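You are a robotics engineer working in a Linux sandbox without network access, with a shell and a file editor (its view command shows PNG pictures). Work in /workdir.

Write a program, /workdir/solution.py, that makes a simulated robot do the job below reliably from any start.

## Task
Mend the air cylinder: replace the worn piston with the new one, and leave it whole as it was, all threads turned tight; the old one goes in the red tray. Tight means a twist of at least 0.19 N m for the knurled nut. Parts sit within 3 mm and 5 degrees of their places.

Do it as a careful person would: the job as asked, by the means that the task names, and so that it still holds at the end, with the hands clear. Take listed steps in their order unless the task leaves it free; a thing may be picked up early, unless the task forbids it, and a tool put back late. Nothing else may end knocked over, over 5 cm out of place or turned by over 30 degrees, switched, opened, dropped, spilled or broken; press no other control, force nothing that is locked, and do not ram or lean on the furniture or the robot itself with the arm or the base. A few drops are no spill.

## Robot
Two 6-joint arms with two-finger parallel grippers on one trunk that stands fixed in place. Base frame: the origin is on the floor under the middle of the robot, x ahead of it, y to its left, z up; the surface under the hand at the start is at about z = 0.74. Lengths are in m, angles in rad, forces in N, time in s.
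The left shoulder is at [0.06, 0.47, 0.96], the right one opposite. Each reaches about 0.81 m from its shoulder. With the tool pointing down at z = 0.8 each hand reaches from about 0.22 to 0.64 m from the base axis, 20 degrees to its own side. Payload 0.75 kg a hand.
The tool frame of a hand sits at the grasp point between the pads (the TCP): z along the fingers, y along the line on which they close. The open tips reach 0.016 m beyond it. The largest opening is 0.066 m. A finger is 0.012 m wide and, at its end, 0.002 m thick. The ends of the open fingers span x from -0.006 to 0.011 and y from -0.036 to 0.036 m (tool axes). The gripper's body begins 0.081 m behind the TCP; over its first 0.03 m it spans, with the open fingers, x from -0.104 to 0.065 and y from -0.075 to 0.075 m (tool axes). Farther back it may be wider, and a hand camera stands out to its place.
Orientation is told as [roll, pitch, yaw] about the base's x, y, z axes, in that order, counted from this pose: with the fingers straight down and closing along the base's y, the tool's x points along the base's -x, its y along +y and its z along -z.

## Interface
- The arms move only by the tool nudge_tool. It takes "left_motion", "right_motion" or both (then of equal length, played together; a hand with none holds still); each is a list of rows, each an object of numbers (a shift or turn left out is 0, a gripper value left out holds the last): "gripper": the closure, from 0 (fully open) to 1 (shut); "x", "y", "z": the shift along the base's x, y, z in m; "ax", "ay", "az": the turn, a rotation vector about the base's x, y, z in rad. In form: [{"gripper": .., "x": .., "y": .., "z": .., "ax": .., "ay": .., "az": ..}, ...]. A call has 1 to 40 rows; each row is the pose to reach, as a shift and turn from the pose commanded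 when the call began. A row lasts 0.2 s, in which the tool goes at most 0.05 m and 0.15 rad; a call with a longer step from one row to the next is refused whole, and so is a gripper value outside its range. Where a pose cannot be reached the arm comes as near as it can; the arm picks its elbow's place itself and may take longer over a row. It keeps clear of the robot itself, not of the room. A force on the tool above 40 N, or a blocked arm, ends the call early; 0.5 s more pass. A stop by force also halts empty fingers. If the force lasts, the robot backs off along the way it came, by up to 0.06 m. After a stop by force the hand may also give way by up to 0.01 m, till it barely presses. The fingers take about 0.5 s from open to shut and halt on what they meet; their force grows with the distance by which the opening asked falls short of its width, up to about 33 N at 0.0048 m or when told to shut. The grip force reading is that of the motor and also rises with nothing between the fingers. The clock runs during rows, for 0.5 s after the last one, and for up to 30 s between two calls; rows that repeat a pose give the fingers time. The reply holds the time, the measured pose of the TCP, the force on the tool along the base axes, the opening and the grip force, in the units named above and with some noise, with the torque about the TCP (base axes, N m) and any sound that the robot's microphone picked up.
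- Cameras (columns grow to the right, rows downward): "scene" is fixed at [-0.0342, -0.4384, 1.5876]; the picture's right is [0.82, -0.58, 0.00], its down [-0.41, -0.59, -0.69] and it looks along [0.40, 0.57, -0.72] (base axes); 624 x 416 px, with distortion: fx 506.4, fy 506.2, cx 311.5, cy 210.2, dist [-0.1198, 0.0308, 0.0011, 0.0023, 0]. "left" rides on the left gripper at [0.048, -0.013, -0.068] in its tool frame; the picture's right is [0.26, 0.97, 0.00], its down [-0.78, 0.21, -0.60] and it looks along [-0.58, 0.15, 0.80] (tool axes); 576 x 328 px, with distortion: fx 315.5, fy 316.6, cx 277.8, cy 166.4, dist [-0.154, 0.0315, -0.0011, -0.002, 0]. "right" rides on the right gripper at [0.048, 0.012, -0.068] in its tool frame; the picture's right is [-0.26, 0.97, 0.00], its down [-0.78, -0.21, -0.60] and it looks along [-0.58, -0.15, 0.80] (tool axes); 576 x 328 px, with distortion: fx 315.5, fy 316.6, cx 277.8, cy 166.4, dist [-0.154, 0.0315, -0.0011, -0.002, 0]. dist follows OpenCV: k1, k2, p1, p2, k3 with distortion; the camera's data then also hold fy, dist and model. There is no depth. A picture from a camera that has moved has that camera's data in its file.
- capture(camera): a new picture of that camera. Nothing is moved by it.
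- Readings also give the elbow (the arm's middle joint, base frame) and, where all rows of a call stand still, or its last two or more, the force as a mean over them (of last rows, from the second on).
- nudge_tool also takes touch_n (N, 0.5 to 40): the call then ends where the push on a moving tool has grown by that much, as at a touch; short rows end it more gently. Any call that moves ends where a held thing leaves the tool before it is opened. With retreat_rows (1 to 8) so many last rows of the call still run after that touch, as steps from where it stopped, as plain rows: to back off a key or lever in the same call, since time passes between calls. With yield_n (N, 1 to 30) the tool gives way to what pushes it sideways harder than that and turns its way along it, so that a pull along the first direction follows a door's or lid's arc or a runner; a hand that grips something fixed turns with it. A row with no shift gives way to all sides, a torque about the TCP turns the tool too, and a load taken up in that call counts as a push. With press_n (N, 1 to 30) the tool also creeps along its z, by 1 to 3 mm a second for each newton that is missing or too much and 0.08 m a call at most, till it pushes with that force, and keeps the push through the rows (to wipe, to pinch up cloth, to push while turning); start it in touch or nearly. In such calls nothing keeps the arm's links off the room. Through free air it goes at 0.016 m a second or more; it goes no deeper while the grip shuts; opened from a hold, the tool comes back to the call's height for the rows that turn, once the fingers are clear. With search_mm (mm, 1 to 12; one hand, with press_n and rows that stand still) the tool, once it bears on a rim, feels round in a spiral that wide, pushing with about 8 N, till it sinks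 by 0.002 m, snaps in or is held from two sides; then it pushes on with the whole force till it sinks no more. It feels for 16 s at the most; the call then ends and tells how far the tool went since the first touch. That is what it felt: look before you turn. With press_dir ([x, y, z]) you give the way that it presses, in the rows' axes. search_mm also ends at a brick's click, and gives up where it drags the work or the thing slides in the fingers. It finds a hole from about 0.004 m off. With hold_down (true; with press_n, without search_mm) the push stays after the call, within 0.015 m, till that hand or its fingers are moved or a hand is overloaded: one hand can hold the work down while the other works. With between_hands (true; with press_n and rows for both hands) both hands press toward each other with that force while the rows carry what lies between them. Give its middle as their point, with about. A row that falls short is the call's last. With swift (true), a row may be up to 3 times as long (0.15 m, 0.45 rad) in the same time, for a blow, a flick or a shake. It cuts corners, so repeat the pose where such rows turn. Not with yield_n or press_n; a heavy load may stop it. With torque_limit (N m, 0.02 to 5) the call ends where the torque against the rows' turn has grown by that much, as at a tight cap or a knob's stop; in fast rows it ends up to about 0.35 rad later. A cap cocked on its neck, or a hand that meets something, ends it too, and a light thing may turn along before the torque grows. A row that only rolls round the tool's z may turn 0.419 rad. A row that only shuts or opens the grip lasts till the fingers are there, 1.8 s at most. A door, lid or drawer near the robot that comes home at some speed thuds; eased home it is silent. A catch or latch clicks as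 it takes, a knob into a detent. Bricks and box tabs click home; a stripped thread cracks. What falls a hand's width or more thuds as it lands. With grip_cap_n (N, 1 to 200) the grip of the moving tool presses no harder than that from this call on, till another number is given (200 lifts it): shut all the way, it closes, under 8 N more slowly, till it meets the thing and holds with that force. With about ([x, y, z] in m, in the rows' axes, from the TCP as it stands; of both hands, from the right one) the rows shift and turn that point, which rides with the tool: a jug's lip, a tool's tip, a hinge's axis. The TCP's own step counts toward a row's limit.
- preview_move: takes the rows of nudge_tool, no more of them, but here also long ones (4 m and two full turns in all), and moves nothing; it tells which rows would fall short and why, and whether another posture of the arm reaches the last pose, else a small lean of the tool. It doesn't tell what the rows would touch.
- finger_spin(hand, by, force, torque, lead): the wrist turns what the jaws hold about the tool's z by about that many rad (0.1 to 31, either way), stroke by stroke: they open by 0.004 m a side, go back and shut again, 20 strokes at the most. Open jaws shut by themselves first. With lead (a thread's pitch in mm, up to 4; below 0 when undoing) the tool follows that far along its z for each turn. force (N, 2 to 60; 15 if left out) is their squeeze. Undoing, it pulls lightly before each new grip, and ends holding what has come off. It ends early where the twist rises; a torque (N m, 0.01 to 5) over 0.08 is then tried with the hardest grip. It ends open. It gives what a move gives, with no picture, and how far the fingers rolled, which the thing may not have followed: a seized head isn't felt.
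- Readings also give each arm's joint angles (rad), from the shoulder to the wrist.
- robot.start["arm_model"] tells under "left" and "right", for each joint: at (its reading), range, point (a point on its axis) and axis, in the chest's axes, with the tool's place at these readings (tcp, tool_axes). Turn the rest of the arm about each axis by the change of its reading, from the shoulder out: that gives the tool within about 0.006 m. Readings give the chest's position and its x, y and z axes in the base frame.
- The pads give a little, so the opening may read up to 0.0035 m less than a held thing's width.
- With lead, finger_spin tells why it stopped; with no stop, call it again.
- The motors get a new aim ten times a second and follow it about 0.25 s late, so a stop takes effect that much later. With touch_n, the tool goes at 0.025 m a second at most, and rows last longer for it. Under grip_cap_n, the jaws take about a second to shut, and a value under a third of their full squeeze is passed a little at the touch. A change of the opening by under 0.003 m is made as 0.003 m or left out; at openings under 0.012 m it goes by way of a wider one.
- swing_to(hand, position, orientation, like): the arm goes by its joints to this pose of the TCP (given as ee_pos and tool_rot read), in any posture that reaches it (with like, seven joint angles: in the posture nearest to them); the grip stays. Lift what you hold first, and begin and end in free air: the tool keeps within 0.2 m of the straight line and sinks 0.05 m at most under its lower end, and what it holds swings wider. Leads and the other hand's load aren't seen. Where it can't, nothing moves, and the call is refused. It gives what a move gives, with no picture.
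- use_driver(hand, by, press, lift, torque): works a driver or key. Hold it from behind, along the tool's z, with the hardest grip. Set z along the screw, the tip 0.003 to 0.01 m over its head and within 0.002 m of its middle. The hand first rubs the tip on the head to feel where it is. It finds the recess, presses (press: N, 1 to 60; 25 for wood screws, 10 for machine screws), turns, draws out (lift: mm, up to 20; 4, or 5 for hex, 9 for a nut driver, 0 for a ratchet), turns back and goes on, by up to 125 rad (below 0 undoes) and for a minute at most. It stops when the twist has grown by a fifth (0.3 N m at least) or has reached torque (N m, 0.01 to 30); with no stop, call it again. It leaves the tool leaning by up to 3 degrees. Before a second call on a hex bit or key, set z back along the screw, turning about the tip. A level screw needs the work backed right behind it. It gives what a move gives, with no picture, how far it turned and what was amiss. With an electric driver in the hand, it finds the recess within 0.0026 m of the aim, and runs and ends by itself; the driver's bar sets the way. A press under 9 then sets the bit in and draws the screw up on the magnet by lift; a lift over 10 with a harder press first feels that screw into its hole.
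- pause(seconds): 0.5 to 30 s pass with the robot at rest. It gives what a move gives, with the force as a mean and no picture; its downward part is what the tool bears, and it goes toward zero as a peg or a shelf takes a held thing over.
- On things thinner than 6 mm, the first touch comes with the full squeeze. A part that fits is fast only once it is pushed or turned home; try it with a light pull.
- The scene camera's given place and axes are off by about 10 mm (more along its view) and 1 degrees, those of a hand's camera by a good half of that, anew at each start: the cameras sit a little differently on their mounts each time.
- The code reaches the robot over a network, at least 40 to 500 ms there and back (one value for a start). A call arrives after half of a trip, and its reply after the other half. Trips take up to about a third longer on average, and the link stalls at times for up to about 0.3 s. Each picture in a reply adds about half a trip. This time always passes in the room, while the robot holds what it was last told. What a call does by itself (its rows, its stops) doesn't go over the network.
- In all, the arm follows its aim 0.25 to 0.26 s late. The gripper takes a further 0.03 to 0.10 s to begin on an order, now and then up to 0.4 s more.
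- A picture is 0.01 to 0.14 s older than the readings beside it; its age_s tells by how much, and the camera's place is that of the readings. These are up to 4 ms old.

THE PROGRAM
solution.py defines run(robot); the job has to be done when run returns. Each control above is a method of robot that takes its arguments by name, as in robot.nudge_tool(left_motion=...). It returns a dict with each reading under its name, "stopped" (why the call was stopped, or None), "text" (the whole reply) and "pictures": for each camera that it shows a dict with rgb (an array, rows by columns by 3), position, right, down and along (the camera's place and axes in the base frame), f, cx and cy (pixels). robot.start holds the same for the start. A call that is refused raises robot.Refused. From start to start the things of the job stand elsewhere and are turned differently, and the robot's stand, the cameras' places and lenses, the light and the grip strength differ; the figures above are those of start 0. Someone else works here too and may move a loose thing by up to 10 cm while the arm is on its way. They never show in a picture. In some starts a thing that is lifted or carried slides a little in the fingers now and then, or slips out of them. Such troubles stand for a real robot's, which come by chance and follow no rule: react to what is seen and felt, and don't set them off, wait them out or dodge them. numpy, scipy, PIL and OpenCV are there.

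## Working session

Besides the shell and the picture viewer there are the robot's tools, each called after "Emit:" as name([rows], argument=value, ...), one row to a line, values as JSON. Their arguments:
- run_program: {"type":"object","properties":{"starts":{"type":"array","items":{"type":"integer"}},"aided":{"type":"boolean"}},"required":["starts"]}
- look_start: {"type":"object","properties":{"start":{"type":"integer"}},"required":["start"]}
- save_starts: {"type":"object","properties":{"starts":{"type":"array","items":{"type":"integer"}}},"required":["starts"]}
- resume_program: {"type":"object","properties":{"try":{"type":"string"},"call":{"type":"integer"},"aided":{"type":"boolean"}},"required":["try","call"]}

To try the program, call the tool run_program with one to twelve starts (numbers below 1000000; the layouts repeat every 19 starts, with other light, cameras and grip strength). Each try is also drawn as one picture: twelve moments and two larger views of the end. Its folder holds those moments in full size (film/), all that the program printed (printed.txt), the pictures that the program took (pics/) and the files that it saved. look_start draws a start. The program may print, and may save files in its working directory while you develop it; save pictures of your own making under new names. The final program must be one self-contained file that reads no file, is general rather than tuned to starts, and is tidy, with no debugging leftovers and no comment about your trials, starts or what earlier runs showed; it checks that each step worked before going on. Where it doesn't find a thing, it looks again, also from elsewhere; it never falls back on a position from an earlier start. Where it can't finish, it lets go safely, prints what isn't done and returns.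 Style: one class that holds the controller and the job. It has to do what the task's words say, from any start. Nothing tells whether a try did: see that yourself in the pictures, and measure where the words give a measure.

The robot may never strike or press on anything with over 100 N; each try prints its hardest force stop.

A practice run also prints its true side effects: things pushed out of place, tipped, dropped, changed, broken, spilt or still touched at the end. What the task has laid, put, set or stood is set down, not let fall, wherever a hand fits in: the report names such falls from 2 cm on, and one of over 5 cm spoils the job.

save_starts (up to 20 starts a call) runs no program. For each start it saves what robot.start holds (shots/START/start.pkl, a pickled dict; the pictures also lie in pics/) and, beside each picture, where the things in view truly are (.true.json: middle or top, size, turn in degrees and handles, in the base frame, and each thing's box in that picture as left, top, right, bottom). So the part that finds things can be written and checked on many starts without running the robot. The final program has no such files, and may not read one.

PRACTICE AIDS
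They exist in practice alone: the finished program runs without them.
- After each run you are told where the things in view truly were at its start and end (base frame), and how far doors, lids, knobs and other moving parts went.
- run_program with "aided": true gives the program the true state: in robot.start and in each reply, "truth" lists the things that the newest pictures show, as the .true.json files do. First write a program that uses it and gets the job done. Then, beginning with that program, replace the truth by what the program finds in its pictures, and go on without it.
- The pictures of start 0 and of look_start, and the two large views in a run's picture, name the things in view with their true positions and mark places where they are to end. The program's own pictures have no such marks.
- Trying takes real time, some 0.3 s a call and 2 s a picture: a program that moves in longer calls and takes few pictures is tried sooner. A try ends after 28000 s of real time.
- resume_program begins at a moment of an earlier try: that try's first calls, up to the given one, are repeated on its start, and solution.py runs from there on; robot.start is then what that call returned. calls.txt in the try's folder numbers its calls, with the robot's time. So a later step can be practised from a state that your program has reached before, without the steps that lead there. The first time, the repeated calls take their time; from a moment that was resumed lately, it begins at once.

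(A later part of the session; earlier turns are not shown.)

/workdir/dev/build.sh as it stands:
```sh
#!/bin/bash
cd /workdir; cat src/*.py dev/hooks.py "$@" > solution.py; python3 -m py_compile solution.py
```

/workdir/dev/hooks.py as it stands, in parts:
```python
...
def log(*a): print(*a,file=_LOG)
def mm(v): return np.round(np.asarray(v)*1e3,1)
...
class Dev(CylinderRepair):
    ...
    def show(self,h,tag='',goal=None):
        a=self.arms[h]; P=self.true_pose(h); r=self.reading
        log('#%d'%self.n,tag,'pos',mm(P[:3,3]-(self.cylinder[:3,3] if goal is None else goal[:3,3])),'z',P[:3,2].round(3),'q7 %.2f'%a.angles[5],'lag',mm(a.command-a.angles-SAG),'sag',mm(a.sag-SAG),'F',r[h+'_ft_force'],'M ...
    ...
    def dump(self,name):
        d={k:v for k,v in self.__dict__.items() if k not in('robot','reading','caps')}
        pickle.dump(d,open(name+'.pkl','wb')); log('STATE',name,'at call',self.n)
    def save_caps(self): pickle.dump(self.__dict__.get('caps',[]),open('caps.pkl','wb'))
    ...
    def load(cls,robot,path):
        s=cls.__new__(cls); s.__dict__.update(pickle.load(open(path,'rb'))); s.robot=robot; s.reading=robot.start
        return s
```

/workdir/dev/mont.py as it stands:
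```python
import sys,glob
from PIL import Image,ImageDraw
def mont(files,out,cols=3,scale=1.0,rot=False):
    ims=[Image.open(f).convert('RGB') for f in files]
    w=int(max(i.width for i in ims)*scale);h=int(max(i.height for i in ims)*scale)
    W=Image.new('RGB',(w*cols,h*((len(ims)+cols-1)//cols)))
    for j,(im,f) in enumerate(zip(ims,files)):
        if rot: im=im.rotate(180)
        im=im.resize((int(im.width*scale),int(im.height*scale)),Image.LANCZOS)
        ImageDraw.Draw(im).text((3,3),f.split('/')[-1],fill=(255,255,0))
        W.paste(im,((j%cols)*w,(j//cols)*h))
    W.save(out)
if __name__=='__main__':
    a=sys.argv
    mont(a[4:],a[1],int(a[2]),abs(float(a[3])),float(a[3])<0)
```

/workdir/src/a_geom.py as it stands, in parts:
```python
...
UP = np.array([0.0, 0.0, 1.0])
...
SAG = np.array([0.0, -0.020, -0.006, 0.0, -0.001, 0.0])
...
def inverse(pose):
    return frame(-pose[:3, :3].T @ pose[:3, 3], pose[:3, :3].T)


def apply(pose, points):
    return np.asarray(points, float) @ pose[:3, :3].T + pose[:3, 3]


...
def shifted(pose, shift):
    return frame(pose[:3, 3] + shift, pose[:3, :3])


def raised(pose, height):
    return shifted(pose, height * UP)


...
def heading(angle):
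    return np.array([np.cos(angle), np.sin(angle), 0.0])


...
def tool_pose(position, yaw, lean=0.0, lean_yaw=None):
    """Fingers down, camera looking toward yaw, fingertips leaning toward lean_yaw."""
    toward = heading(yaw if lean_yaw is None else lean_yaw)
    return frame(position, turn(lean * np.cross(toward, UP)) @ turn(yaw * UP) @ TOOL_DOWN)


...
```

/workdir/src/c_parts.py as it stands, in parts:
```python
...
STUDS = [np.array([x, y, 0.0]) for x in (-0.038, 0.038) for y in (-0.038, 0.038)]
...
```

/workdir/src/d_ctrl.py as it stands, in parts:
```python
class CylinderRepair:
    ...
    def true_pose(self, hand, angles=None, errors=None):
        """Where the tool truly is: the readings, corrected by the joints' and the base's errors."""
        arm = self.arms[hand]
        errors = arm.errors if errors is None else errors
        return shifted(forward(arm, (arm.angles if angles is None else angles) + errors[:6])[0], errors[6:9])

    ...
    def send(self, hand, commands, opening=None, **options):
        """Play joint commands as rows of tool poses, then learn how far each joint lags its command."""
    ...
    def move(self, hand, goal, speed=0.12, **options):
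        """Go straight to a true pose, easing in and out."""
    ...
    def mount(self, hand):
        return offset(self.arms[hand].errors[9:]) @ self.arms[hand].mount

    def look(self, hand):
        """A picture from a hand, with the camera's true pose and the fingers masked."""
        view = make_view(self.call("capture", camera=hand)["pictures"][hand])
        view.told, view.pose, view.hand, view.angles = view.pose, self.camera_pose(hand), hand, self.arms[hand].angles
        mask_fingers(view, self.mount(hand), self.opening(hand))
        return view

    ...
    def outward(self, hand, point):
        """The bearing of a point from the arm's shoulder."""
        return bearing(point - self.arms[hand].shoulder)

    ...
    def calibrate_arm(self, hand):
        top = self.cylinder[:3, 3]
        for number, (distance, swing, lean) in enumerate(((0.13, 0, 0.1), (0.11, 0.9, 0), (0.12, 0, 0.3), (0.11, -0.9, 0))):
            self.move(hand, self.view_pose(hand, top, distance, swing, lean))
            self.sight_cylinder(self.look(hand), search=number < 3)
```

```bash
cd /workdir && cut -c1-230 runs/005_start0/dev.log | sed 's/ sag \[[^]]*\]//'
```

```text
#23 above pos [-0.1  0.   0.7] z [ 0.002 -0.001 -1.   ] q7 0.02 lag [ -6.3 -21.   -5.3   4.    3.6  -8.7] F [0.3, 0.6, -1.5] M [0.07, 0.0, -0.02] open 0.04 0.1
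ramp  0.00 [0. 0. 0. 0. 0. 0.] [-0.9 -0.3 -0.4 -2.3 -3.4 -0.1] [1.0, 2.2, -0.2] [-0.02, 0.02, 0.04]
ramp  0.10 [1.  2.1 1.6 1.1 1.3 1.2] [-0.5 -0.6 -0.1  1.6  0.2 -1. ] [1.1, 1.4, -0.2] [0.01, -0.05, 0.01]
ramp  0.20 [2.  4.2 3.2 2.2 2.6 2.4] [-0.3 -1.   1.1  1.7  0.1 -0.9] [1.1, 2.0, 0.3] [-0.09, 0.0, 0.03]
ramp  0.30 [3.1 6.4 4.8 3.2 3.8 3.6] [ 1.4 -1.   6.9  1.  -2.7  3.6] [0.8, 1.5, 0.6] [0.02, 0.01, -0.01]
ramp  0.40 [4.1 8.5 6.4 4.3 5.1 4.8] [ 1.6 -1.4  9.7  5.1 -3.2  3.5] [-0.6, 0.7, 0.3] [0.01, 0.01, -0.03]
ramp  0.50 [ 5.1 10.6  8.   5.4  6.4  6. ] [ 2.3 -1.2  9.5  4.   3.6  6.5] [-0.7, -1.0, 0.0] [0.04, -0.01, -0.03]
ramp  0.60 [ 6.1 12.7  9.6  6.5  7.7  7.2] [ 3.1 -1.1 11.   3.8  3.5  6.9] [1.1, 0.8, 0.7] [-0.07, 0.08, 0.01]
ramp  0.70 [ 7.1 14.8 11.2  7.6  9.   8.4] [ 3.  -1.4 11.9  9.5  3.7  7.1] [-0.1, 0.1, 1.2] [0.05, -0.05, 0.0]
ramp  0.80 [ 8.2 17.  12.8  8.6 10.2  9.6] [ 3.  -0.7 16.   9.2  2.8  8.1] [0.6, -0.1, 0.0] [0.01, 0.02, 0.03]
ramp  0.90 [ 9.2 19.1 14.4  9.7 11.5 10.8] [ 4.5  1.2 16.6  8.4 10.9 10.5] [-0.1, -1.1, 0.7] [0.09, 0.0, -0.01]
ramp  1.00 [10.2 21.2 16.  10.8 12.8 12. ] [ 6.4  4.8 16.1  8.8 11.8 12.4] [-0.6, -0.9, 0.7] [-0.05, 0.04, 0.01]
ramp  1.00 [10.2 21.2 16.  10.8 12.8 12. ] [ 6.6  4.6 16.9  8.8 10.8 12.5] [0.4, 0.1, -0.2] [-0.07, 0.03, 0.0]
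ramp  1.00 [10.2 21.2 16.  10.8 12.8 12. ] [ 6.5  4.9 17.   8.8 10.8 12.4] [-0.2, -0.3, 1.5] [-0.06, 0.03, 0.01]
ramp  1.00 [10.2 21.2 16.  10.8 12.8 12. ] [ 6.7  5.1 17.2  8.9 10.7 12.5] [-0.7, 0.0, 0.9] [-0.06, 0.03, 0.01]
ramp  0.90 [ 9.2 19.1 14.4  9.7 11.5 10.8] [ 6.8  5.3 16.8  8.8 10.9 12.6] [-0.6, -0.8, 0.6] [0.01, -0.02, -0.02]
ramp  0.80 [ 8.2 17.  12.8  8.6 10.2  9.6] [ 7.2  4.7 20.7  6.5  2.4 12.1] [-0.1, 1.9, 0.2] [-0.03, 0.09, 0.01]
ramp  0.70 [ 7.1 14.8 11.2  7.6  9.   8.4] [ 7.2  4.9 20.2  6.5  5.4 12.1] [-0.5, -1.1, -0.9] [0.09, -0.02, 0.01]
ramp  0.60 [ 6.1 12.7  9.6  6.5  7.7  7.2] [ 6.8  5.6  9.8  5.6 14.  12.1] [-0.8, -1.7, 0.1] [-0.02, 0.0, -0.01]
ramp  0.50 [ 5.1 10.6  8.   5.4  6.4  6. ] [ 5.2  4.8 10.4  6.3  2.3  8.6] [1.3, 2.3, 0.0] [-0.09, 0.03, 0.0]
ramp  0.40 [4.1 8.5 6.4 4.3 5.1 4.8] [ 5.   4.8 10.4  4.8  2.4  8.8] [1.5, 1.2, -0.9] [-0.06, 0.05, 0.03]
ramp  0.30 [3.1 6.4 4.8 3.2 3.8 3.6] [4.5 4.9 9.9 2.2 1.9 8.9] [0.4, 0.7, -1.0] [-0.03, 0.07, -0.04]
ramp  0.20 [2.  4.2 3.2 2.2 2.6 2.4] [4.8 4.3 7.  1.3 3.9 9.2] [-0.9, -1.1, -1.4] [0.06, -0.01, 0.0]
ramp  0.10 [1.  2.1 1.6 1.1 1.3 1.2] [2.7 4.4 5.4 3.2 3.8 4.9] [-0.2, -0.8, -0.8] [-0.02, -0.06, -0.01]
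ramp  0.00 [0. 0. 0. 0. 0. 0.] [ 2.6  4.4  4.9 -1.9  1.6  5.1] [0.5, 0.4, -1.6] [-0.02, 0.09, -0.08]
ramp -0.10 [-1.  -2.1 -1.6 -1.1 -1.3 -1.2] [ 0.8  4.   4.6 -0.1  1.8  3.4] [0.7, 1.3, -1.2] [-0.05, 0.03, -0.05]
ramp -0.20 [-2.  -4.2 -3.2 -2.2 -2.6 -2.4] [-0.3 -1.   4.5 -0.1 -6.5 -0.1] [2.0, 3.6, -1.3] [-0.06, 0.04, 0.02]
ramp -0.30 [-3.1 -6.4 -4.8 -3.2 -3.8 -3.6] [-1.3 -1.5  1.4 -0.5 -4.  -2.6] [-1.1, -0.4, -0.8] [0.07, -0.03, 0.04]
ramp -0.40 [-4.1 -8.5 -6.4 -4.3 -5.1 -4.8] [-1.4 -1.6  0.3 -3.9 -3.9 -2.1] [0.4, -0.3, -1.1] [0.07, -0.03, 0.0]
ramp -0.50 [ -5.1 -10.6  -8.   -5.4  -6.4  -6. ] [-2.9 -1.7 -6.4 -3.8 -0.3 -4.4] [-0.1, -0.2, 0.0] [0.03, -0.01, 0.03]
ramp -0.60 [ -6.1 -12.7  -9.6  -6.5  -7.7  -7.2] [ -5.6  -3.8  -6.1  -7.1 -10.5  -8.7] [1.9, 2.4, -0.5] [-0.06, 0.02, -0.01]
ramp -0.70 [ -7.1 -14.8 -11.2  -7.6  -9.   -8.4] [-5.7 -4.6 -5.7 -7.1 -9.3 -8.7] [1.1, 0.4, -1.0] [0.08, -0.02, -0.02]
ramp -0.80 [ -8.2 -17.  -12.8  -8.6 -10.2  -9.6] [ -8.8 -10.6  -8.2  -6.5 -13.3 -13.8] [1.2, 2.9, -0.4] [-0.1, -0.01, 0.02]
ramp -0.90 [ -9.2 -19.1 -14.4  -9.7 -11.5 -10.8] [ -9.3 -10.9  -8.4  -6.3 -13.5 -14.1] [0.6, -0.3, -1.6] [0.06, -0.04, 0.02]
ramp -1.00 [-10.2 -21.2 -16.  -10.8 -12.8 -12. ] [ -9.  -10.9 -10.5  -9.4 -12.  -14.5] [-1.0, 0.0, -2.1] [0.05, -0.04, -0.01]
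ramp -1.00 [-10.2 -21.2 -16.  -10.8 -12.8 -12. ] [ -9.  -11.6 -10.7  -9.4 -12.1 -14.5] [0.3, 0.1, -1.3] [0.08, -0.03, -0.02]
ramp -1.00 [-10.2 -21.2 -16.  -10.8 -12.8 -12. ] [ -9.2 -12.2 -11.4  -9.5 -11.7 -14.6] [0.0, -0.2, -1.7] [0.1, 0.0, -0.02]
ramp -1.00 [-10.2 -21.2 -16.  -10.8 -12.8 -12. ] [ -9.3 -12.4 -12.   -9.5 -11.6 -14.6] [0.8, 0.4, -1.6] [0.05, 0.01, -0.01]
ramp -0.90 [ -9.2 -19.1 -14.4  -9.7 -11.5 -10.8] [ -9.4 -12.3 -12.9  -9.6 -13.9 -14.7] [1.8, 2.1, 1.2] [-0.06, 0.06, -0.03]
ramp -0.80 [ -8.2 -17.  -12.8  -8.6 -10.2  -9.6] [ -9.5 -12.7 -12.4  -9.6 -17.3 -14.7] [2.6, 3.6, 0.1] [-0.01, 0.05, -0.01]
ramp -0.70 [ -7.1 -14.8 -11.2  -7.6  -9.   -8.4] [ -9.5 -13.1 -12.   -8.6 -14.3 -10.3] [1.2, 3.1, -0.4] [0.01, 0.03, -0.04]
ramp -0.60 [ -6.1 -12.7  -9.6  -6.5  -7.7  -7.2] [ -9.3 -13.5  -5.6  -4.4 -13.6 -10.4] [0.4, 1.6, -0.2] [-0.02, 0.0, 0.05]
ramp -0.50 [ -5.1 -10.6  -8.   -5.4  -6.4  -6. ] [ -6.2 -13.8   2.   -7.5 -20.3  -5.3] [1.4, 2.0, 0.1] [-0.05, 0.03, 0.02]
ramp -0.40 [-4.1 -8.5 -6.4 -4.3 -5.1 -4.8] [ -5.5 -13.8   1.8  -2.9 -13.3  -5.8] [0.2, 0.1, 0.4] [0.0, 0.0, -0.02]
ramp -0.30 [-3.1 -6.4 -4.8 -3.2 -3.8 -3.6] [ -4.3 -13.5   1.4  -3.8  -9.4  -3. ] [-0.6, -0.8, -0.3] [0.07, -0.04, 0.01]
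ramp -0.20 [-2.  -4.2 -3.2 -2.2 -2.6 -2.4] [ -4.  -13.6   1.3  -4.   -8.9  -3.9] [-0.3, -0.9, 0.2] [0.06, 0.01, 0.03]
ramp -0.10 [-1.  -2.1 -1.6 -1.1 -1.3 -1.2] [ -4.1 -13.7   1.4   0.6  -8.5  -3.6] [-0.6, 0.6, 0.3] [0.02, -0.01, -0.05]
ramp  0.00 [0. 0. 0. 0. 0. 0.] [ -3.2 -13.6   0.6  -0.5  -0.3  -0.5] [-0.4, -1.2, 1.3] [0.05, 0.03, -0.04]
ramp  0.10 [1.  2.1 1.6 1.1 1.3 1.2] [ -2.3 -13.7   1.2  -0.6  -3.    0.9] [0.5, -0.2, 1.4] [0.0, 0.08, 0.0]
ramp  0.20 [2.  4.2 3.2 2.2 2.6 2.4] [ -1.6 -13.4   3.   -0.4  -2.    2.2] [-0.2, 0.6, 1.1] [-0.05, 0.04, 0.0]
ramp  0.30 [3.1 6.4 4.8 3.2 3.8 3.6] [-0.7 -9.3  3.8  5.1  0.2  2.4] [0.4, -1.5, -0.6] [0.03, -0.08, 0.0]
ramp  0.40 [4.1 8.5 6.4 4.3 5.1 4.8] [-1.  -9.4  8.2  4.6  0.2  3.3] [-0.6, -0.1, 0.8] [0.06, -0.02, 0.03]
ramp  0.50 [ 5.1 10.6  8.   5.4  6.4  6. ] [ 0.4 -9.3 12.3  4.9  0.5  6.4] [1.7, 0.7, 0.1] [-0.05, 0.02, -0.02]
ramp  0.60 [ 6.1 12.7  9.6  6.5  7.7  7.2] [ 1.7 -8.8 13.3  5.  -0.2  9.1] [0.5, -0.2, 0.3] [-0.09, 0.06, 0.01]
ramp  0.70 [ 7.1 14.8 11.2  7.6  9.   8.4] [ 2.3 -5.  13.5  5.5  5.8 10.3] [-0.6, 0.1, 0.6] [0.04, -0.02, -0.04]
ramp  0.80 [ 8.2 17.  12.8  8.6 10.2  9.6] [ 4.7 -4.8 15.9  5.8  2.9 12. ] [0.0, 0.8, 1.4] [-0.04, 0.03, 0.01]
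ramp  0.90 [ 9.2 19.1 14.4  9.7 11.5 10.8] [ 5.4 -0.9 16.3 12.1  3.3 11.8] [-0.6, 0.5, 0.8] [0.04, -0.03, 0.02]
ramp  1.00 [10.2 21.2 16.  10.8 12.8 12. ] [ 4.9  3.3 17.6 12.   7.4  8.6] [-0.4, -0.7, 0.3] [0.02, -0.03, 0.02]
ramp  1.00 [10.2 21.2 16.  10.8 12.8 12. ] [ 5.8  3.2 18.1 11.5  7.4 11.1] [-0.3, -0.6, 0.8] [0.03, 0.01, 0.01]
ramp  0.80 [ 8.2 17.  12.8  8.6 10.2  9.6] [ 5.6  3.3 18.6 11.5  7.3 11.1] [-0.7, -1.1, -0.1] [-0.04, 0.01, -0.04]
ramp  0.60 [ 6.1 12.7  9.6  6.5  7.7  7.2] [ 5.5  3.4 18.5 10.   7.3 11.3] [-0.7, -1.3, 0.7] [-0.01, 0.02, -0.04]
ramp  0.40 [4.1 8.5 6.4 4.3 5.1 4.8] [ 5.2  4.  14.9  6.1  7.  10.7] [-0.7, -1.6, -0.3] [-0.02, 0.02, -0.01]
ramp  0.20 [2.  4.2 3.2 2.2 2.6 2.4] [ 5.   3.6 13.2  2.   2.1  3.2] [-0.4, -0.8, -1.0] [-0.02, 0.05, 0.0]
ramp  0.00 [0. 0. 0. 0. 0. 0.] [-2.2  2.8  7.4  3.6  2.6 -5.2] [-0.1, -0.4, -1.3] [0.04, -0.05, 0.03]
 #87 t=106.3 pause {'seconds': 3} | 
pause [-2.2  2.2  4.4  4.1  3.2 -5.2]
 #88 t=109.9 pause {'seconds': 3} | 
pause [-2.5  1.9  3.1  3.9  3.4 -5.3]
 #89 t=113.5 pause {'seconds': 3} | 
pause [-2.1  0.5  3.3 -0.2  1.9 -5.5]
#91 down pos [-0.5 -0.9  1.5] z [ 0.     0.009 -1.   ] q7 0.01 lag [ 1.  15.6 -1.6  3.9  6.3 -5.6] F [0.7, 0.5, 1.2] M [-0.08, 0.02, -0.01] open 0.04 0.2
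#93 op 0.032 q 0.5 pos [-2.4 -2.4 -2.3] z [-0.01  -0.004 -1.   ] q7 0.49 lag [ 0.   6.7  0.1  1.1 -2.9  6.3] F [-2.1, -2.7, 2.8] M [-0.03, 0.04, 0.06] open 0.032 0.0
#94 op 0.032 q 0.7 pos [-4.4 -1.4 -2.2] z [-0.01  -0.005 -1.   ] q7 0.69 lag [-4.9  6.5  0.7  1.3 -3.9  7.4] F [-2.0, -2.9, 4.1] M [0.07, -0.01, 0.02] open 0.032 0.0
#95 op 0.032 q 0.9 pos [-5.2 -1.2 -2.3] z [-0.011 -0.006 -1.   ] q7 0.89 lag [-6.1  6.4  0.6  0.3 -5.   8.5] F [-1.7, -2.7, 2.4] M [0.01, 0.03, 0.02] open 0.032 0.1
#96 op 0.032 q 1.1 pos [-6.6 -0.4 -2.1] z [-0.013 -0.005 -1.   ] q7 1.09 lag [-8.5  6.3  1.6 -2.3 -6.1  7.8] F [-2.7, -2.3, 5.2] M [0.05, 0.05, 0.04] open 0.0317 0.1
#97 op 0.032 q 1.3 pos [-7.1  0.1 -2. ] z [-0.015 -0.004 -1.   ] q7 1.29 lag [-8.8  6.3  1.9 -5.2 -5.6 10.3] F [-2.2, -1.0, 2.6] M [-0.07, 0.04, 0.05] open 0.032 0.0
#98 op 0.032 q 1.5 pos [-6.9  0.2 -2.2] z [-0.017 -0.002 -1.   ] q7 1.49 lag [-7.7  6.   1.7 -7.6 -4.3  7.9] F [-4.1, -2.4, 1.2] M [0.06, 0.1, -0.01] open 0.032 0.1
#99 op 0.032 q 1.7 pos [-6.5  0.2 -2.1] z [-0.017 -0.001 -1.   ] q7 1.69 lag [-6.6  5.8  2.5 -8.4 -4.2 12.6] F [-2.4, -2.6, 2.5] M [-0.03, 0.02, 0.02] open 0.032 0.0
#100 op 0.032 q 1.9 pos [-4.7  0.6 -2.1] z [-0.016  0.004 -1.   ] q7 1.89 lag [ -3.    5.3   3.  -10.2   1.1  12.8] F [-0.6, -1.1, 1.3] M [0.0, 0.07, 0.02] open 0.032 0.0
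#101 op 0.032 q 2.1 pos [-5.2  2.8 -2.1] z [-0.012  0.012 -1.   ] q7 2.09 lag [ -6.    5.4   2.9 -10.4   9.9  13.4] F [-0.9, 2.6, 3.0] M [0.03, 0.02, 0.06] open 0.032 0.1
#102 op 0.032 q 2.3 pos [-5.3  3.1 -2.1] z [-0.012  0.013 -1.   ] q7 2.28 lag [ -6.2   5.6   2.8 -11.2  11.   17.4] F [-0.5, 3.3, 4.3] M [-0.02, -0.1, 0.06] open 0.032 0.2
#103 op 0.032 q 2.5 pos [-4.9  4.5 -2.2] z [-0.01  0.02 -1.  ] q7 2.47 lag [ -6.6   5.5   2.4 -12.1  18.9  26.5] F [0.6, 5.6, 5.2] M [0.03, -0.07, 0.06] open 0.0322 0.9
#107 op 0.038 q 0.5 pos [-3.  -1.6 -2.4] z [-0.005 -0.006 -1.   ] q7 0.50 lag [-3.9  5.6  1.7  6.3 -3.   1.3] F [-1.1, -1.4, 0.4] M [0.0, 0.03, -0.01] open 0.038 0.0
#108 op 0.038 q 0.7 pos [-3.6 -1.1 -2.4] z [-0.008 -0.003 -1.   ] q7 0.69 lag [-3.8  6.   1.   1.7 -0.9  5.8] F [-2.0, -1.1, 2.5] M [0.0, 0.02, 0.01] open 0.038 0.0
#109 op 0.038 q 0.9 pos [-5.5 -0.5 -2.3] z [-0.01  -0.004 -1.   ] q7 0.89 lag [-7.1  6.2  1.  -0.6 -2.8 10.2] F [-2.4, -0.3, 3.6] M [0.09, 0.06, 0.08] open 0.038 0.0
#110 op 0.038 q 1.1 pos [-6.1  0.  -2.3] z [-0.012 -0.002 -1.   ] q7 1.09 lag [-7.7  6.   1.4 -3.2 -2.7 13.4] F [-2.5, -1.3, 3.4] M [0.05, -0.01, 0.02] open 0.038 0.1
#111 op 0.038 q 1.3 pos [-6.3  0.2 -2.2] z [-0.014 -0.002 -1.   ] q7 1.29 lag [-7.6  6.   1.7 -4.8 -2.8 10.3] F [-0.9, -1.8, 1.6] M [-0.01, -0.01, 0.01] open 0.038 0.1
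#112 op 0.038 q 1.5 pos [-6.4  0.4 -2.2] z [-0.016 -0.    -1.   ] q7 1.48 lag [-6.6  5.8  2.1 -8.3 -2.8 15.1] F [-2.1, -0.3, 1.8] M [0.01, 0.03, 0.01] open 0.038 0.0
#113 op 0.038 q 1.7 pos [-6.   0.6 -2.2] z [-0.016  0.002 -1.   ] q7 1.69 lag [-5.8  5.9  1.6 -9.2  0.  12.2] F [-1.2, 0.8, 1.6] M [-0.03, 0.0, 0.04] open 0.038 0.0
#114 op 0.038 q 1.9 pos [-7.5  2.9 -2.2] z [-0.015  0.01  -1.   ] q7 1.88 lag [ -9.7   6.4   1.  -12.1   7.6  17.4] F [-0.7, 3.5, 3.7] M [0.01, 0.04, 0.05] open 0.038 0.1
#115 op 0.038 q 2.1 pos [-6.1  2.2 -1.9] z [-0.015  0.011 -1.   ] q7 2.09 lag [ -6.2   6.9   1.  -12.9   7.4  14.3] F [-1.1, -0.6, 0.5] M [0.03, -0.09, 0.04] open 0.038 0.8
#116 op 0.038 q 2.3 pos [-4.3  1.4 -2.1] z [-0.017  0.011 -1.   ] q7 2.28 lag [ -1.6   6.1   2.  -14.1   6.8  18.9] F [-0.4, 0.9, 2.0] M [0.06, -0.04, -0.02] open 0.038 0.2
#117 op 0.038 q 2.5 pos [-5.   1.9 -2.1] z [-0.017  0.01  -1.   ] q7 2.48 lag [ -3.4   5.8   2.4 -13.8   6.6  22.4] F [-0.3, -1.8, 0.5] M [-0.06, -0.01, -0.02] open 0.038 0.0
#121 op 0.044 q 0.5 pos [-2.7 -0.2 -2.1] z [-0.005  0.001 -1.   ] q7 0.50 lag [-3.3  6.   2.2  2.8  3.  -2.2] F [-0.2, -0.8, 1.1] M [0.09, -0.04, -0.07] open 0.0439 0.0
#122 op 0.044 q 0.7 pos [-3.4 -0.7 -2.3] z [-0.009 -0.001 -1.   ] q7 0.70 lag [-2.9  5.6  1.8 -0.5 -0.1  2.7] F [0.0, -0.7, 0.0] M [-0.09, 0.01, 0.01] open 0.0439 0.2
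#123 op 0.044 q 0.9 pos [-4.9 -0.2 -2.3] z [-0.01  -0.001 -1.   ] q7 0.89 lag [-5.8  5.9  1.6 -1.5 -1.1 11. ] F [-2.8, -0.9, 3.7] M [0.07, 0.05, 0.08] open 0.0437 0.1
#124 op 0.044 q 1.1 pos [-5.9  0.5 -2.3] z [-0.013  0.    -1.   ] q7 1.09 lag [-7.2  5.7  1.9 -4.7 -0.9 11. ] F [-1.9, -0.9, 4.8] M [0.05, 0.06, 0.07] open 0.0437 0.1
#125 op 0.044 q 1.3 pos [-7.1  1.2 -2.2] z [-0.015  0.002 -1.   ] q7 1.29 lag [-8.9  5.9  1.9 -7.8 -0.5 13.8] F [-1.7, 0.6, 4.2] M [0.03, 0.03, 0.05] open 0.0439 0.1
#126 op 0.044 q 1.5 pos [-7.9  1.8 -2. ] z [-0.017  0.003 -1.   ] q7 1.48 lag [-10.    5.6   2.8 -10.2  -0.8  19.8] F [-2.0, -0.6, 1.5] M [-0.1, -0.14, 0.15] open 0.0439 0.0
#127 op 0.044 q 1.7 pos [-8.3  2.6 -2.1] z [-0.017  0.006 -1.   ] q7 1.69 lag [-10.7   5.6   2.8 -12.5   1.8  12.5] F [-0.6, -0.6, 0.6] M [-0.07, 0.05, -0.01] open 0.0439 0.1
#128 op 0.044 q 1.9 pos [-5.6  1.  -2.2] z [-0.018  0.005 -1.   ] q7 1.89 lag [ -4.1   5.2   2.7 -12.7   1.2   9.8] F [-0.8, 0.5, -0.1] M [-0.04, 0.06, -0.01] open 0.0439 0.0
#129 op 0.044 q 2.1 pos [-3.1  0.3 -2. ] z [-0.016  0.008 -1.   ] q7 2.09 lag [  0.8   5.8   2.5 -11.7   4.2  11.5] F [0.0, 1.3, 0.7] M [-0.05, 0.03, -0.02] open 0.0439 0.1
#130 op 0.044 q 2.3 pos [-6.3  2.5 -1.8] z [-0.016  0.009 -1.   ] q7 2.27 lag [ -7.2   5.5   3.6 -12.1   4.5  26.7] F [-1.7, 1.6, 3.5] M [0.0, -0.15, 0.11] open 0.0437 0.1
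#131 op 0.044 q 2.5 pos [-10.7   5.   -1.8] z [-0.016  0.01  -1.   ] q7 2.47 lag [-17.2   5.8   3.1 -13.3   6.4  34.4] F [-4.1, 1.8, 3.6] M [0.02, -0.25, 0.17] open 0.0435 0.0
#135 op 0.050 q 0.5 pos [-1.7 -1.1 -2.4] z [-0.008 -0.002 -1.   ] q7 0.50 lag [-0.1  4.   4.5  1.5 -1.5  1.7] F [-0.6, 1.0, 0.3] M [-0.12, 0.01, -0.02] open 0.0506 0.1
#136 op 0.050 q 0.7 pos [-4.4 -0.5 -2.5] z [-0.011 -0.005 -1.   ] q7 0.70 lag [-5.2  3.5  5.2  0.1 -5.8  2. ] F [-1.2, -0.4, 0.7] M [-0.04, 0.05, 0.03] open 0.0506 0.6
#137 op 0.050 q 0.9 pos [-9.   1.7 -2.5] z [-0.013 -0.004 -1.   ] q7 0.89 lag [-14.8   3.7   4.7  -2.7  -5.9   9.2] F [-4.1, -0.8, 0.9] M [0.01, 0.04, 0.09] open 0.0506 0.2
#138 op 0.050 q 1.1 pos [-13.7   3.9  -2.6] z [-0.02  -0.002 -1.   ] q7 1.09 lag [-22.6   3.5   4.3 -10.8  -5.9  14.1] F [-3.9, -0.6, 0.9] M [0.03, 0.02, 0.12] open 0.0506 0.1
#139 op 0.050 q 1.3 pos [-18.2   6.2  -2.8] z [-0.024 -0.    -1.   ] q7 1.28 lag [-31.2   2.8   4.9 -16.2  -6.3  24. ] F [-6.4, 0.0, 0.5] M [0.07, 0.15, 0.1] open 0.0504 0.1
#140 op 0.050 q 1.5 pos [-23.3   7.9  -3.2] z [-0.029 -0.001 -1.   ] q7 1.47 lag [-40.6   2.8   3.4 -20.7  -7.4  30.3] F [-8.0, -0.2, 0.9] M [-0.04, 0.09, 0.21] open 0.0501 0.0
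#141 op 0.050 q 1.7 pos [-27.4  10.1  -3.5] z [-0.035  0.003 -0.999] q7 1.66 lag [-47.4   2.6   2.5 -28.7  -4.5  38.7] F [-8.0, 2.5, 0.3] M [0.09, 0.05, 0.27] open 0.0501 0.1
#142 op 0.050 q 1.9 pos [-31.6  12.7  -3.4] z [-0.034  0.006 -0.999] q7 1.87 lag [-57.6   2.8   2.3 -28.8  -1.   34.6] F [-8.6, 2.2, 0.9] M [0.1, 0.07, 0.24] open 0.0499 0.2
#143 op 0.050 q 2.1 pos [-34.5  14.3  -3.7] z [-0.035  0.007 -0.999] q7 2.07 lag [-63.7   2.4   2.2 -31.1   0.5  32.6] F [-9.7, 3.2, -0.4] M [0.09, 0.1, 0.27] open 0.0497 0.0
#144 op 0.050 q 2.3 pos [-36.6  15.3  -4.1] z [-0.037  0.01  -0.999] q7 2.27 lag [-67.4   2.4   0.3 -34.3   3.6  33.5] F [-9.1, 6.1, 2.7] M [0.03, 0.12, 0.26] open 0.0492 0.0
#145 op 0.050 q 2.5 pos [-37.9  18.   -4. ] z [-0.036  0.021 -0.999] q7 2.47 lag [-70.9   3.2  -0.6 -37.8  14.7  29.2] F [-8.9, 8.4, 3.8] M [0.17, 0.07, 0.26] open 0.0492 0.1
```

```bash
cd /workdir && cat > dev/e5.py <<'E'
def run(robot):
    j=Dev.load(robot,'/workdir/runs/004_start0/s1.pkl')
    try: go(j,robot)
    finally: j.save_caps()
def roll(j,h,q7,**k):
    a=j.arms[h]; d=a.command.copy(); d[5]=q7
    n=int(abs(d[5]-a.command[5])/0.3)+1
    return j.send(h,[a.command+(d-a.command)*(i+1)/n for i in range(n)],**k)
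def go(j,robot):
    h='right'; a=j.arms[h]; a.sag=SAG.copy()
    nut=apply(j.cylinder,STUDS[0]); out=j.outward(h,nut)
    g=tool_pose(nut+0.022*UP,out)
    j.move(h,raised(g,0.08),learn=False)
    P=tool_pose((0.30,-0.2,0.98),j.outward(h,np.array((0.3,-0.2,0.98))))
    j.move(h,P,learn=False)
    j.calibrate_arm('left')
    o=j.outward('left',P[:3,3]); cam=P[:3,3]+0.05*UP-0.26*heading(o)
    L=tool_pose((0,0,0),o+0.15,0.85); L=shifted(L,cam-apply(L,j.mount('left')[:3,3]))
    j.move('left',raised(j.true_pose('left'),0.05)); j.move('left',L)
    rec=[]
    for q in (-2.8,-2.3,-1.6,-1.1,-0.6,0,0.6,1.1,1.6,2.3,2.8):
        roll(j,h,q,opening=0.032); j.show(h,'free %.1f'%q,P); v=j.look('left'); rec.append((v,j.true_pose(h)))
    pickle.dump(rec,open('hand.pkl','wb'))
    roll(j,h,0,opening=0.004)
    j.move('left',tool_pose((0.3,0.33,1.05),-0.5))
    c=j.cylinder[:3,3]
    j.move(h,tool_pose(c+(0,-0.075,0.08),np.pi/2),learn=False)
    for dq in (0,0.4,0.8,1.2,1.57,1.9,2.2,2.5,2.8,-1.57,-2.2):
        A=tool_pose(c+(0,-0.075,0.022),np.pi/2+dq)
        if dq==-1.57: j.move(h,tool_pose(c+(0,-0.075,0.022),np.pi/2),learn=False)
        j.move(h,A,learn=False); 
        B=shifted(A,(0,0.055,0))
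        j.move(h,B,0.04,learn=False); j.show(h,'probe %.2f'%dq)
        log('   rod in tool frame',mm(apply(inverse(j.true_pose(h)),c+0.057*UP)))
        j.move(h,A,learn=False)
    j.dump('s3')
E
dev/build.sh dev/e5.py
```

```text
(no output)
```

Emit:
resume_program(try="004_start0", call=22)

```text
start 0: the program crashed; ended at 150 s after 58 calls; force stops 0; side effects: none; picture: runs/006_start0/film.png
truly, at the start (base frame, m): new piston middle [0.231, 0.255, 0.802], turned -117.0 degrees; cylinder head middle [0.326, -0.01, 0.839], turned -90.0 degrees; knurled nut middle [0.288, 0.028, 0.846], turned -90.0 degrees; knurled nut middle [0.364, 0.028, 0.846], turned -90.0 degrees; knurled nut middle [0.288, -0.048, 0.846], turned -90.0 degrees; knurled nut middle [0.364, -0.048, 0.846], turned -90.0 degrees; worn piston middle [0.326, -0.01, 0.832], turned -90.0 degrees; red tray top [0.376, 0.187, 0.744], turned -95.0 degrees; red tray middle [0.376, 0.187, 0.755], turned -95.0 degrees; cylinder leaflet middle [0.635, -0.053, 0.873], turned -79.0 degrees; black plug middle [0.412, 0.365, 0.746], turned -90.0 degrees; black lead middle [0.288, 0.39, 0.743]; black plug middle [0.412, 0.415, 0.746], turned -90.0 degrees; black plug middle [0.412, 0.465, 0.746], turned -90.0 degrees; black lead middle [0.288, 0.49, 0.743]; black plug middle [0.412, 0.515, 0.746], turned -90.0 degrees
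truly, at the end (base frame, m): new piston middle [0.231, 0.255, 0.802], turned -117.0 degrees; cylinder head middle [0.326, -0.01, 0.839], turned -90.0 degrees; knurled nut middle [0.288, 0.028, 0.846], turned -90.0 degrees; knurled nut middle [0.288, -0.048, 0.846], turned -90.0 degrees; knurled nut middle [0.364, -0.048, 0.846], turned -90.0 degrees; worn piston middle [0.326, -0.01, 0.832], turned -89.0 degrees; red tray top [0.376, 0.187, 0.744], turned -95.0 degrees; red tray middle [0.376, 0.187, 0.755], turned -95.0 degrees; cylinder leaflet middle [0.635, -0.053, 0.873], turned -79.0 degrees; black lead middle [0.288, 0.39, 0.743]; black plug middle [0.412, 0.365, 0.746], turned -90.0 degrees; black plug middle [0.412, 0.415, 0.746], turned -90.0 degrees; black lead middle [0.288, 0.49, 0.743]; black plug middle [0.412, 0.465, 0.746], turned -90.0 degrees; black plug middle [0.412, 0.515, 0.746], turned -90.0 degrees; black plug middle [0.412, 0.564, 0.746], turned -90.0 degrees
Traceback (most recent call last):
  File "solution.py", line 702, in run
    try: go(j,robot)
         ~~^^^^^^^^^
  File "solution.py", line 730, in go
    j.move(h,A,learn=False);
    ~~~~~~^^^^^^^^^^^^^^^^^
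  File "solution.py", line 518, in move
    return self.follow(hand, [between(start, goal, s) for s in share], **options)
           ~~~~~~~~~~~^^^^^^^^^^^^^^^^^^^^^^^^^^^^^^^^^^^^^^^^^^^^^^^^^^^^^^^^^^^
  File "solution.py", line 498, in follow
    raise RuntimeError("a pose is out of the %s arm's reach" % hand)
RuntimeError: a pose is out of the right arm's reach
```

```bash
cd /workdir && cut -c1-230 runs/006_start0/dev.log | sed 's/ sag \[[^]]*\]//'; ls runs/006_start0/pics | tr '\n' ' '; python - <<'E'
import glob,subprocess
f=sorted(glob.glob('/workdir/runs/006_start0/pics/*_left.png'))[-11:]
subprocess.run(['python','dev/mont.py','/tmp/m.png','3','-1']+f)
E
```

```text
#26 sight left 0.89 365 [ -8.4   1.1   1.7 -31.7  70.1  56.7] err [ 21.9   0.7   0.3 -75.4  -7.5 -23.4  -1.6  -4.1  -2.   -0.   -0.    0.   -0.2   0.1  -0.1]
#28 sight left 0.89 324 [ 0.   0.3  0.3  1.3  2.9 -3.6] err [ 21.9   1.5   1.  -77.7 -10.3 -20.4  -2.5  -4.1  -1.6   0.    0.   -0.    1.3   0.8   0.7]
#30 sight left 0.81 344 [-0.2 -0.4  0.4  0.2 -0.3  0.8] err [ 23.4   0.3   2.5 -77.6 -10.7 -19.2  -1.5  -3.8  -1.9   0.    0.   -0.    1.1   1.3   0.6]
#32 sight left 0.90 330 [ 0.3 -0.1 -0.2  1.2 -3.8  0.3] err [ 20.    0.2   2.2 -76.5  -8.9 -22.8  -2.7  -4.8  -2.    0.    0.   -0.    1.2  -0.2   0.6]
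#35 free -2.8 pos [-1.7 -2.   0.4] z [ 0.002  0.01  -1.   ] q7 -2.80 lag [ 0.4  1.5 -8.8 -2.  16.8 -2. ] F [1.2, 1.9, 0.3] M [-0.01, 0.02, 0.01] open 0.032 0.1
#37 free -2.3 pos [-1.3 -2.7  0.5] z [ 0.004  0.007 -1.   ] q7 -2.31 lag [ 0.6  2.3 -9.6  1.6 16.8  5.7] F [1.8, 2.1, 0.3] M [-0.05, 0.03, -0.01] open 0.032 0.0
#39 free -1.6 pos [-1.4 -3.3  0.6] z [ 0.006  0.004 -1.   ] q7 -1.60 lag [-0.5  2.8 -9.8  5.5 14.4 -3.5] F [1.1, 0.3, -0.5] M [0.05, -0.03, 0.02] open 0.032 0.0
#41 free -1.1 pos [-1.8 -3.2  0.7] z [ 0.007  0.003 -1.   ] q7 -1.10 lag [-2.2  3.2 -9.8  6.9 13.1  1. ] F [0.6, 0.9, 0.1] M [0.06, -0.03, -0.03] open 0.032 0.1
#43 free -0.6 pos [-1.8 -3.8  0.9] z [ 0.007  0.001 -1.   ] q7 -0.60 lag [-1.7  3.4 -9.5  7.8 10.7 -1.4] F [-0.2, -0.7, -0.9] M [0.04, -0.01, 0.01] open 0.032 0.0
#45 free 0.0 pos [-2.3 -3.9  0.8] z [ 0.005 -0.001 -1.   ] q7 0.00 lag [-2.2  3.  -9.5  7.2  8.6 -0.6] F [1.0, 0.1, -0.2] M [0.04, 0.0, -0.02] open 0.032 0.0
#47 free 0.6 pos [-3.6 -3.5  1.1] z [-0.001  0.001 -1.   ] q7 0.59 lag [-2.3  4.  -9.5  1.2  5.6  7.7] F [1.0, -0.2, -0.4] M [-0.01, 0.02, -0.01] open 0.032 0.1
#49 free 1.1 pos [-3.7 -3.7  1.2] z [-0.002 -0.    -1.   ] q7 1.09 lag [-2.1  3.8 -8.8  1.   3.6  5.3] F [-0.2, -1.5, -1.0] M [-0.02, -0.02, -0.02] open 0.032 0.1
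#51 free 1.6 pos [-2.1 -4.   1.6] z [-0.003  0.006 -1.   ] q7 1.59 lag [ 4.6  4.  -8.  -4.7  6.8 11.9] F [-1.2, 0.1, 0.4] M [-0.08, 0.01, -0.02] open 0.032 0.1
#53 free 2.3 pos [-2.2 -4.2  2. ] z [-0.004  0.004 -1.   ] q7 2.29 lag [ 4.5  4.1 -6.7 -4.   4.2 13.7] F [-0.3, 0.0, -0.1] M [-0.03, 0.06, -0.01] open 0.032 0.1
#55 free 2.8 pos [-1.6 -3.6  2. ] z [-0.001  0.007 -1.   ] q7 2.79 lag [ 4.4  4.1 -6.4 -3.7  8.   7.2] F [1.3, 1.5, 0.2] M [-0.04, -0.01, -0.02] open 0.032 0.0
#61 probe 0.00 pos [  0.8 -23.8  19.8] z [-0.003 -0.012 -1.   ] q7 -0.53 lag [  5.8  12.  -13.7   7.1  -0.5   6.5] F [-4.3, -8.4, 3.3] M [0.19, -0.09, 0.07] open 0.0044 1.4
   rod in tool frame [-23.4   0.9 -37.5]
#64 probe 0.40 pos [  7.3 -26.3  20.6] z [ 0.006 -0.011 -1.   ] q7 -0.91 lag [ 16.4  12.4 -11.7  14.9   3.   -9. ] F [0.4, -7.2, 2.8] M [0.16, 0.07, -0.01] open 0.0039 0.0
   rod in tool frame [-26.7  -2.9 -36.8]
#67 probe 0.80 pos [ 11.8 -29.   20.8] z [ 0.009 -0.01  -1.   ] q7 -1.32 lag [ 25.8  14.2 -14.1  16.5   6.5  -4. ] F [-0.1, -8.6, 2.2] M [0.28, 0.05, -0.05] open 0.0037 0.0
   rod in tool frame [-28.4 -11.8 -36.6]
#70 probe 1.20 pos [ -1.  -32.4  21.7] z [-0.014 -0.031 -0.999] q7 -1.75 lag [ 11.4  28.5 -37.3   7.6 -14.5  29.8] F [-15.0, -30.4, 13.1] M [1.35, -0.3, 0.41] open 0.0 0.2
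   rod in tool frame [-10.3 -29.6 -36.3]
#73 probe 1.57 pos [  0.1 -26.5  19.8] z [-0.006 -0.017 -1.   ] q7 -2.10 lag [  7.5  17.3 -23.4   6.5  -1.7   7.5] F [-8.6, -15.5, 6.4] M [0.04, -0.08, 0.07] open 0.0021 0.1
   rod in tool frame [ -0.3 -25.9 -37.7]
#76 probe 1.90 pos [  5.5 -26.4  20.1] z [-0.    -0.003 -1.   ] q7 -2.42 lag [ 17.3  17.9 -23.3   4.1  12.6   1.8] F [-3.5, -8.3, 1.0] M [0.05, -0.04, -0.01] open 0.0032 0.0
   rod in tool frame [  2.8 -26.7 -37. ]
#79 probe 2.20 pos [ 11.7 -27.5  21.1] z [ 0.006  0.002 -1.   ] q7 -2.73 lag [ 27.6  16.2 -16.7   1.4  15.4   7.9] F [-0.9, -4.7, 1.3] M [0.12, 0.04, -0.01] open 0.0037 0.0
   rod in tool frame [  6.4 -29.1 -35.9]
030_right.json 030_right.png 035_left.json 035_left.png 038_left.json 038_left.png 041_left.json 041_left.png 044_left.json 044_left.png 049_left.json 049_left.png 051_left.json 051_left.png 054_left.json 054_left.png 056_left.json 056_left.png 058_left.json 058_left.png 060_left.json 060_left.png 063_left.json 063_left.png 065_left.json 065_left.png 067_left.json 067_left.png 069_left.json 069_left.png 072_left.json 072_left.png 
```

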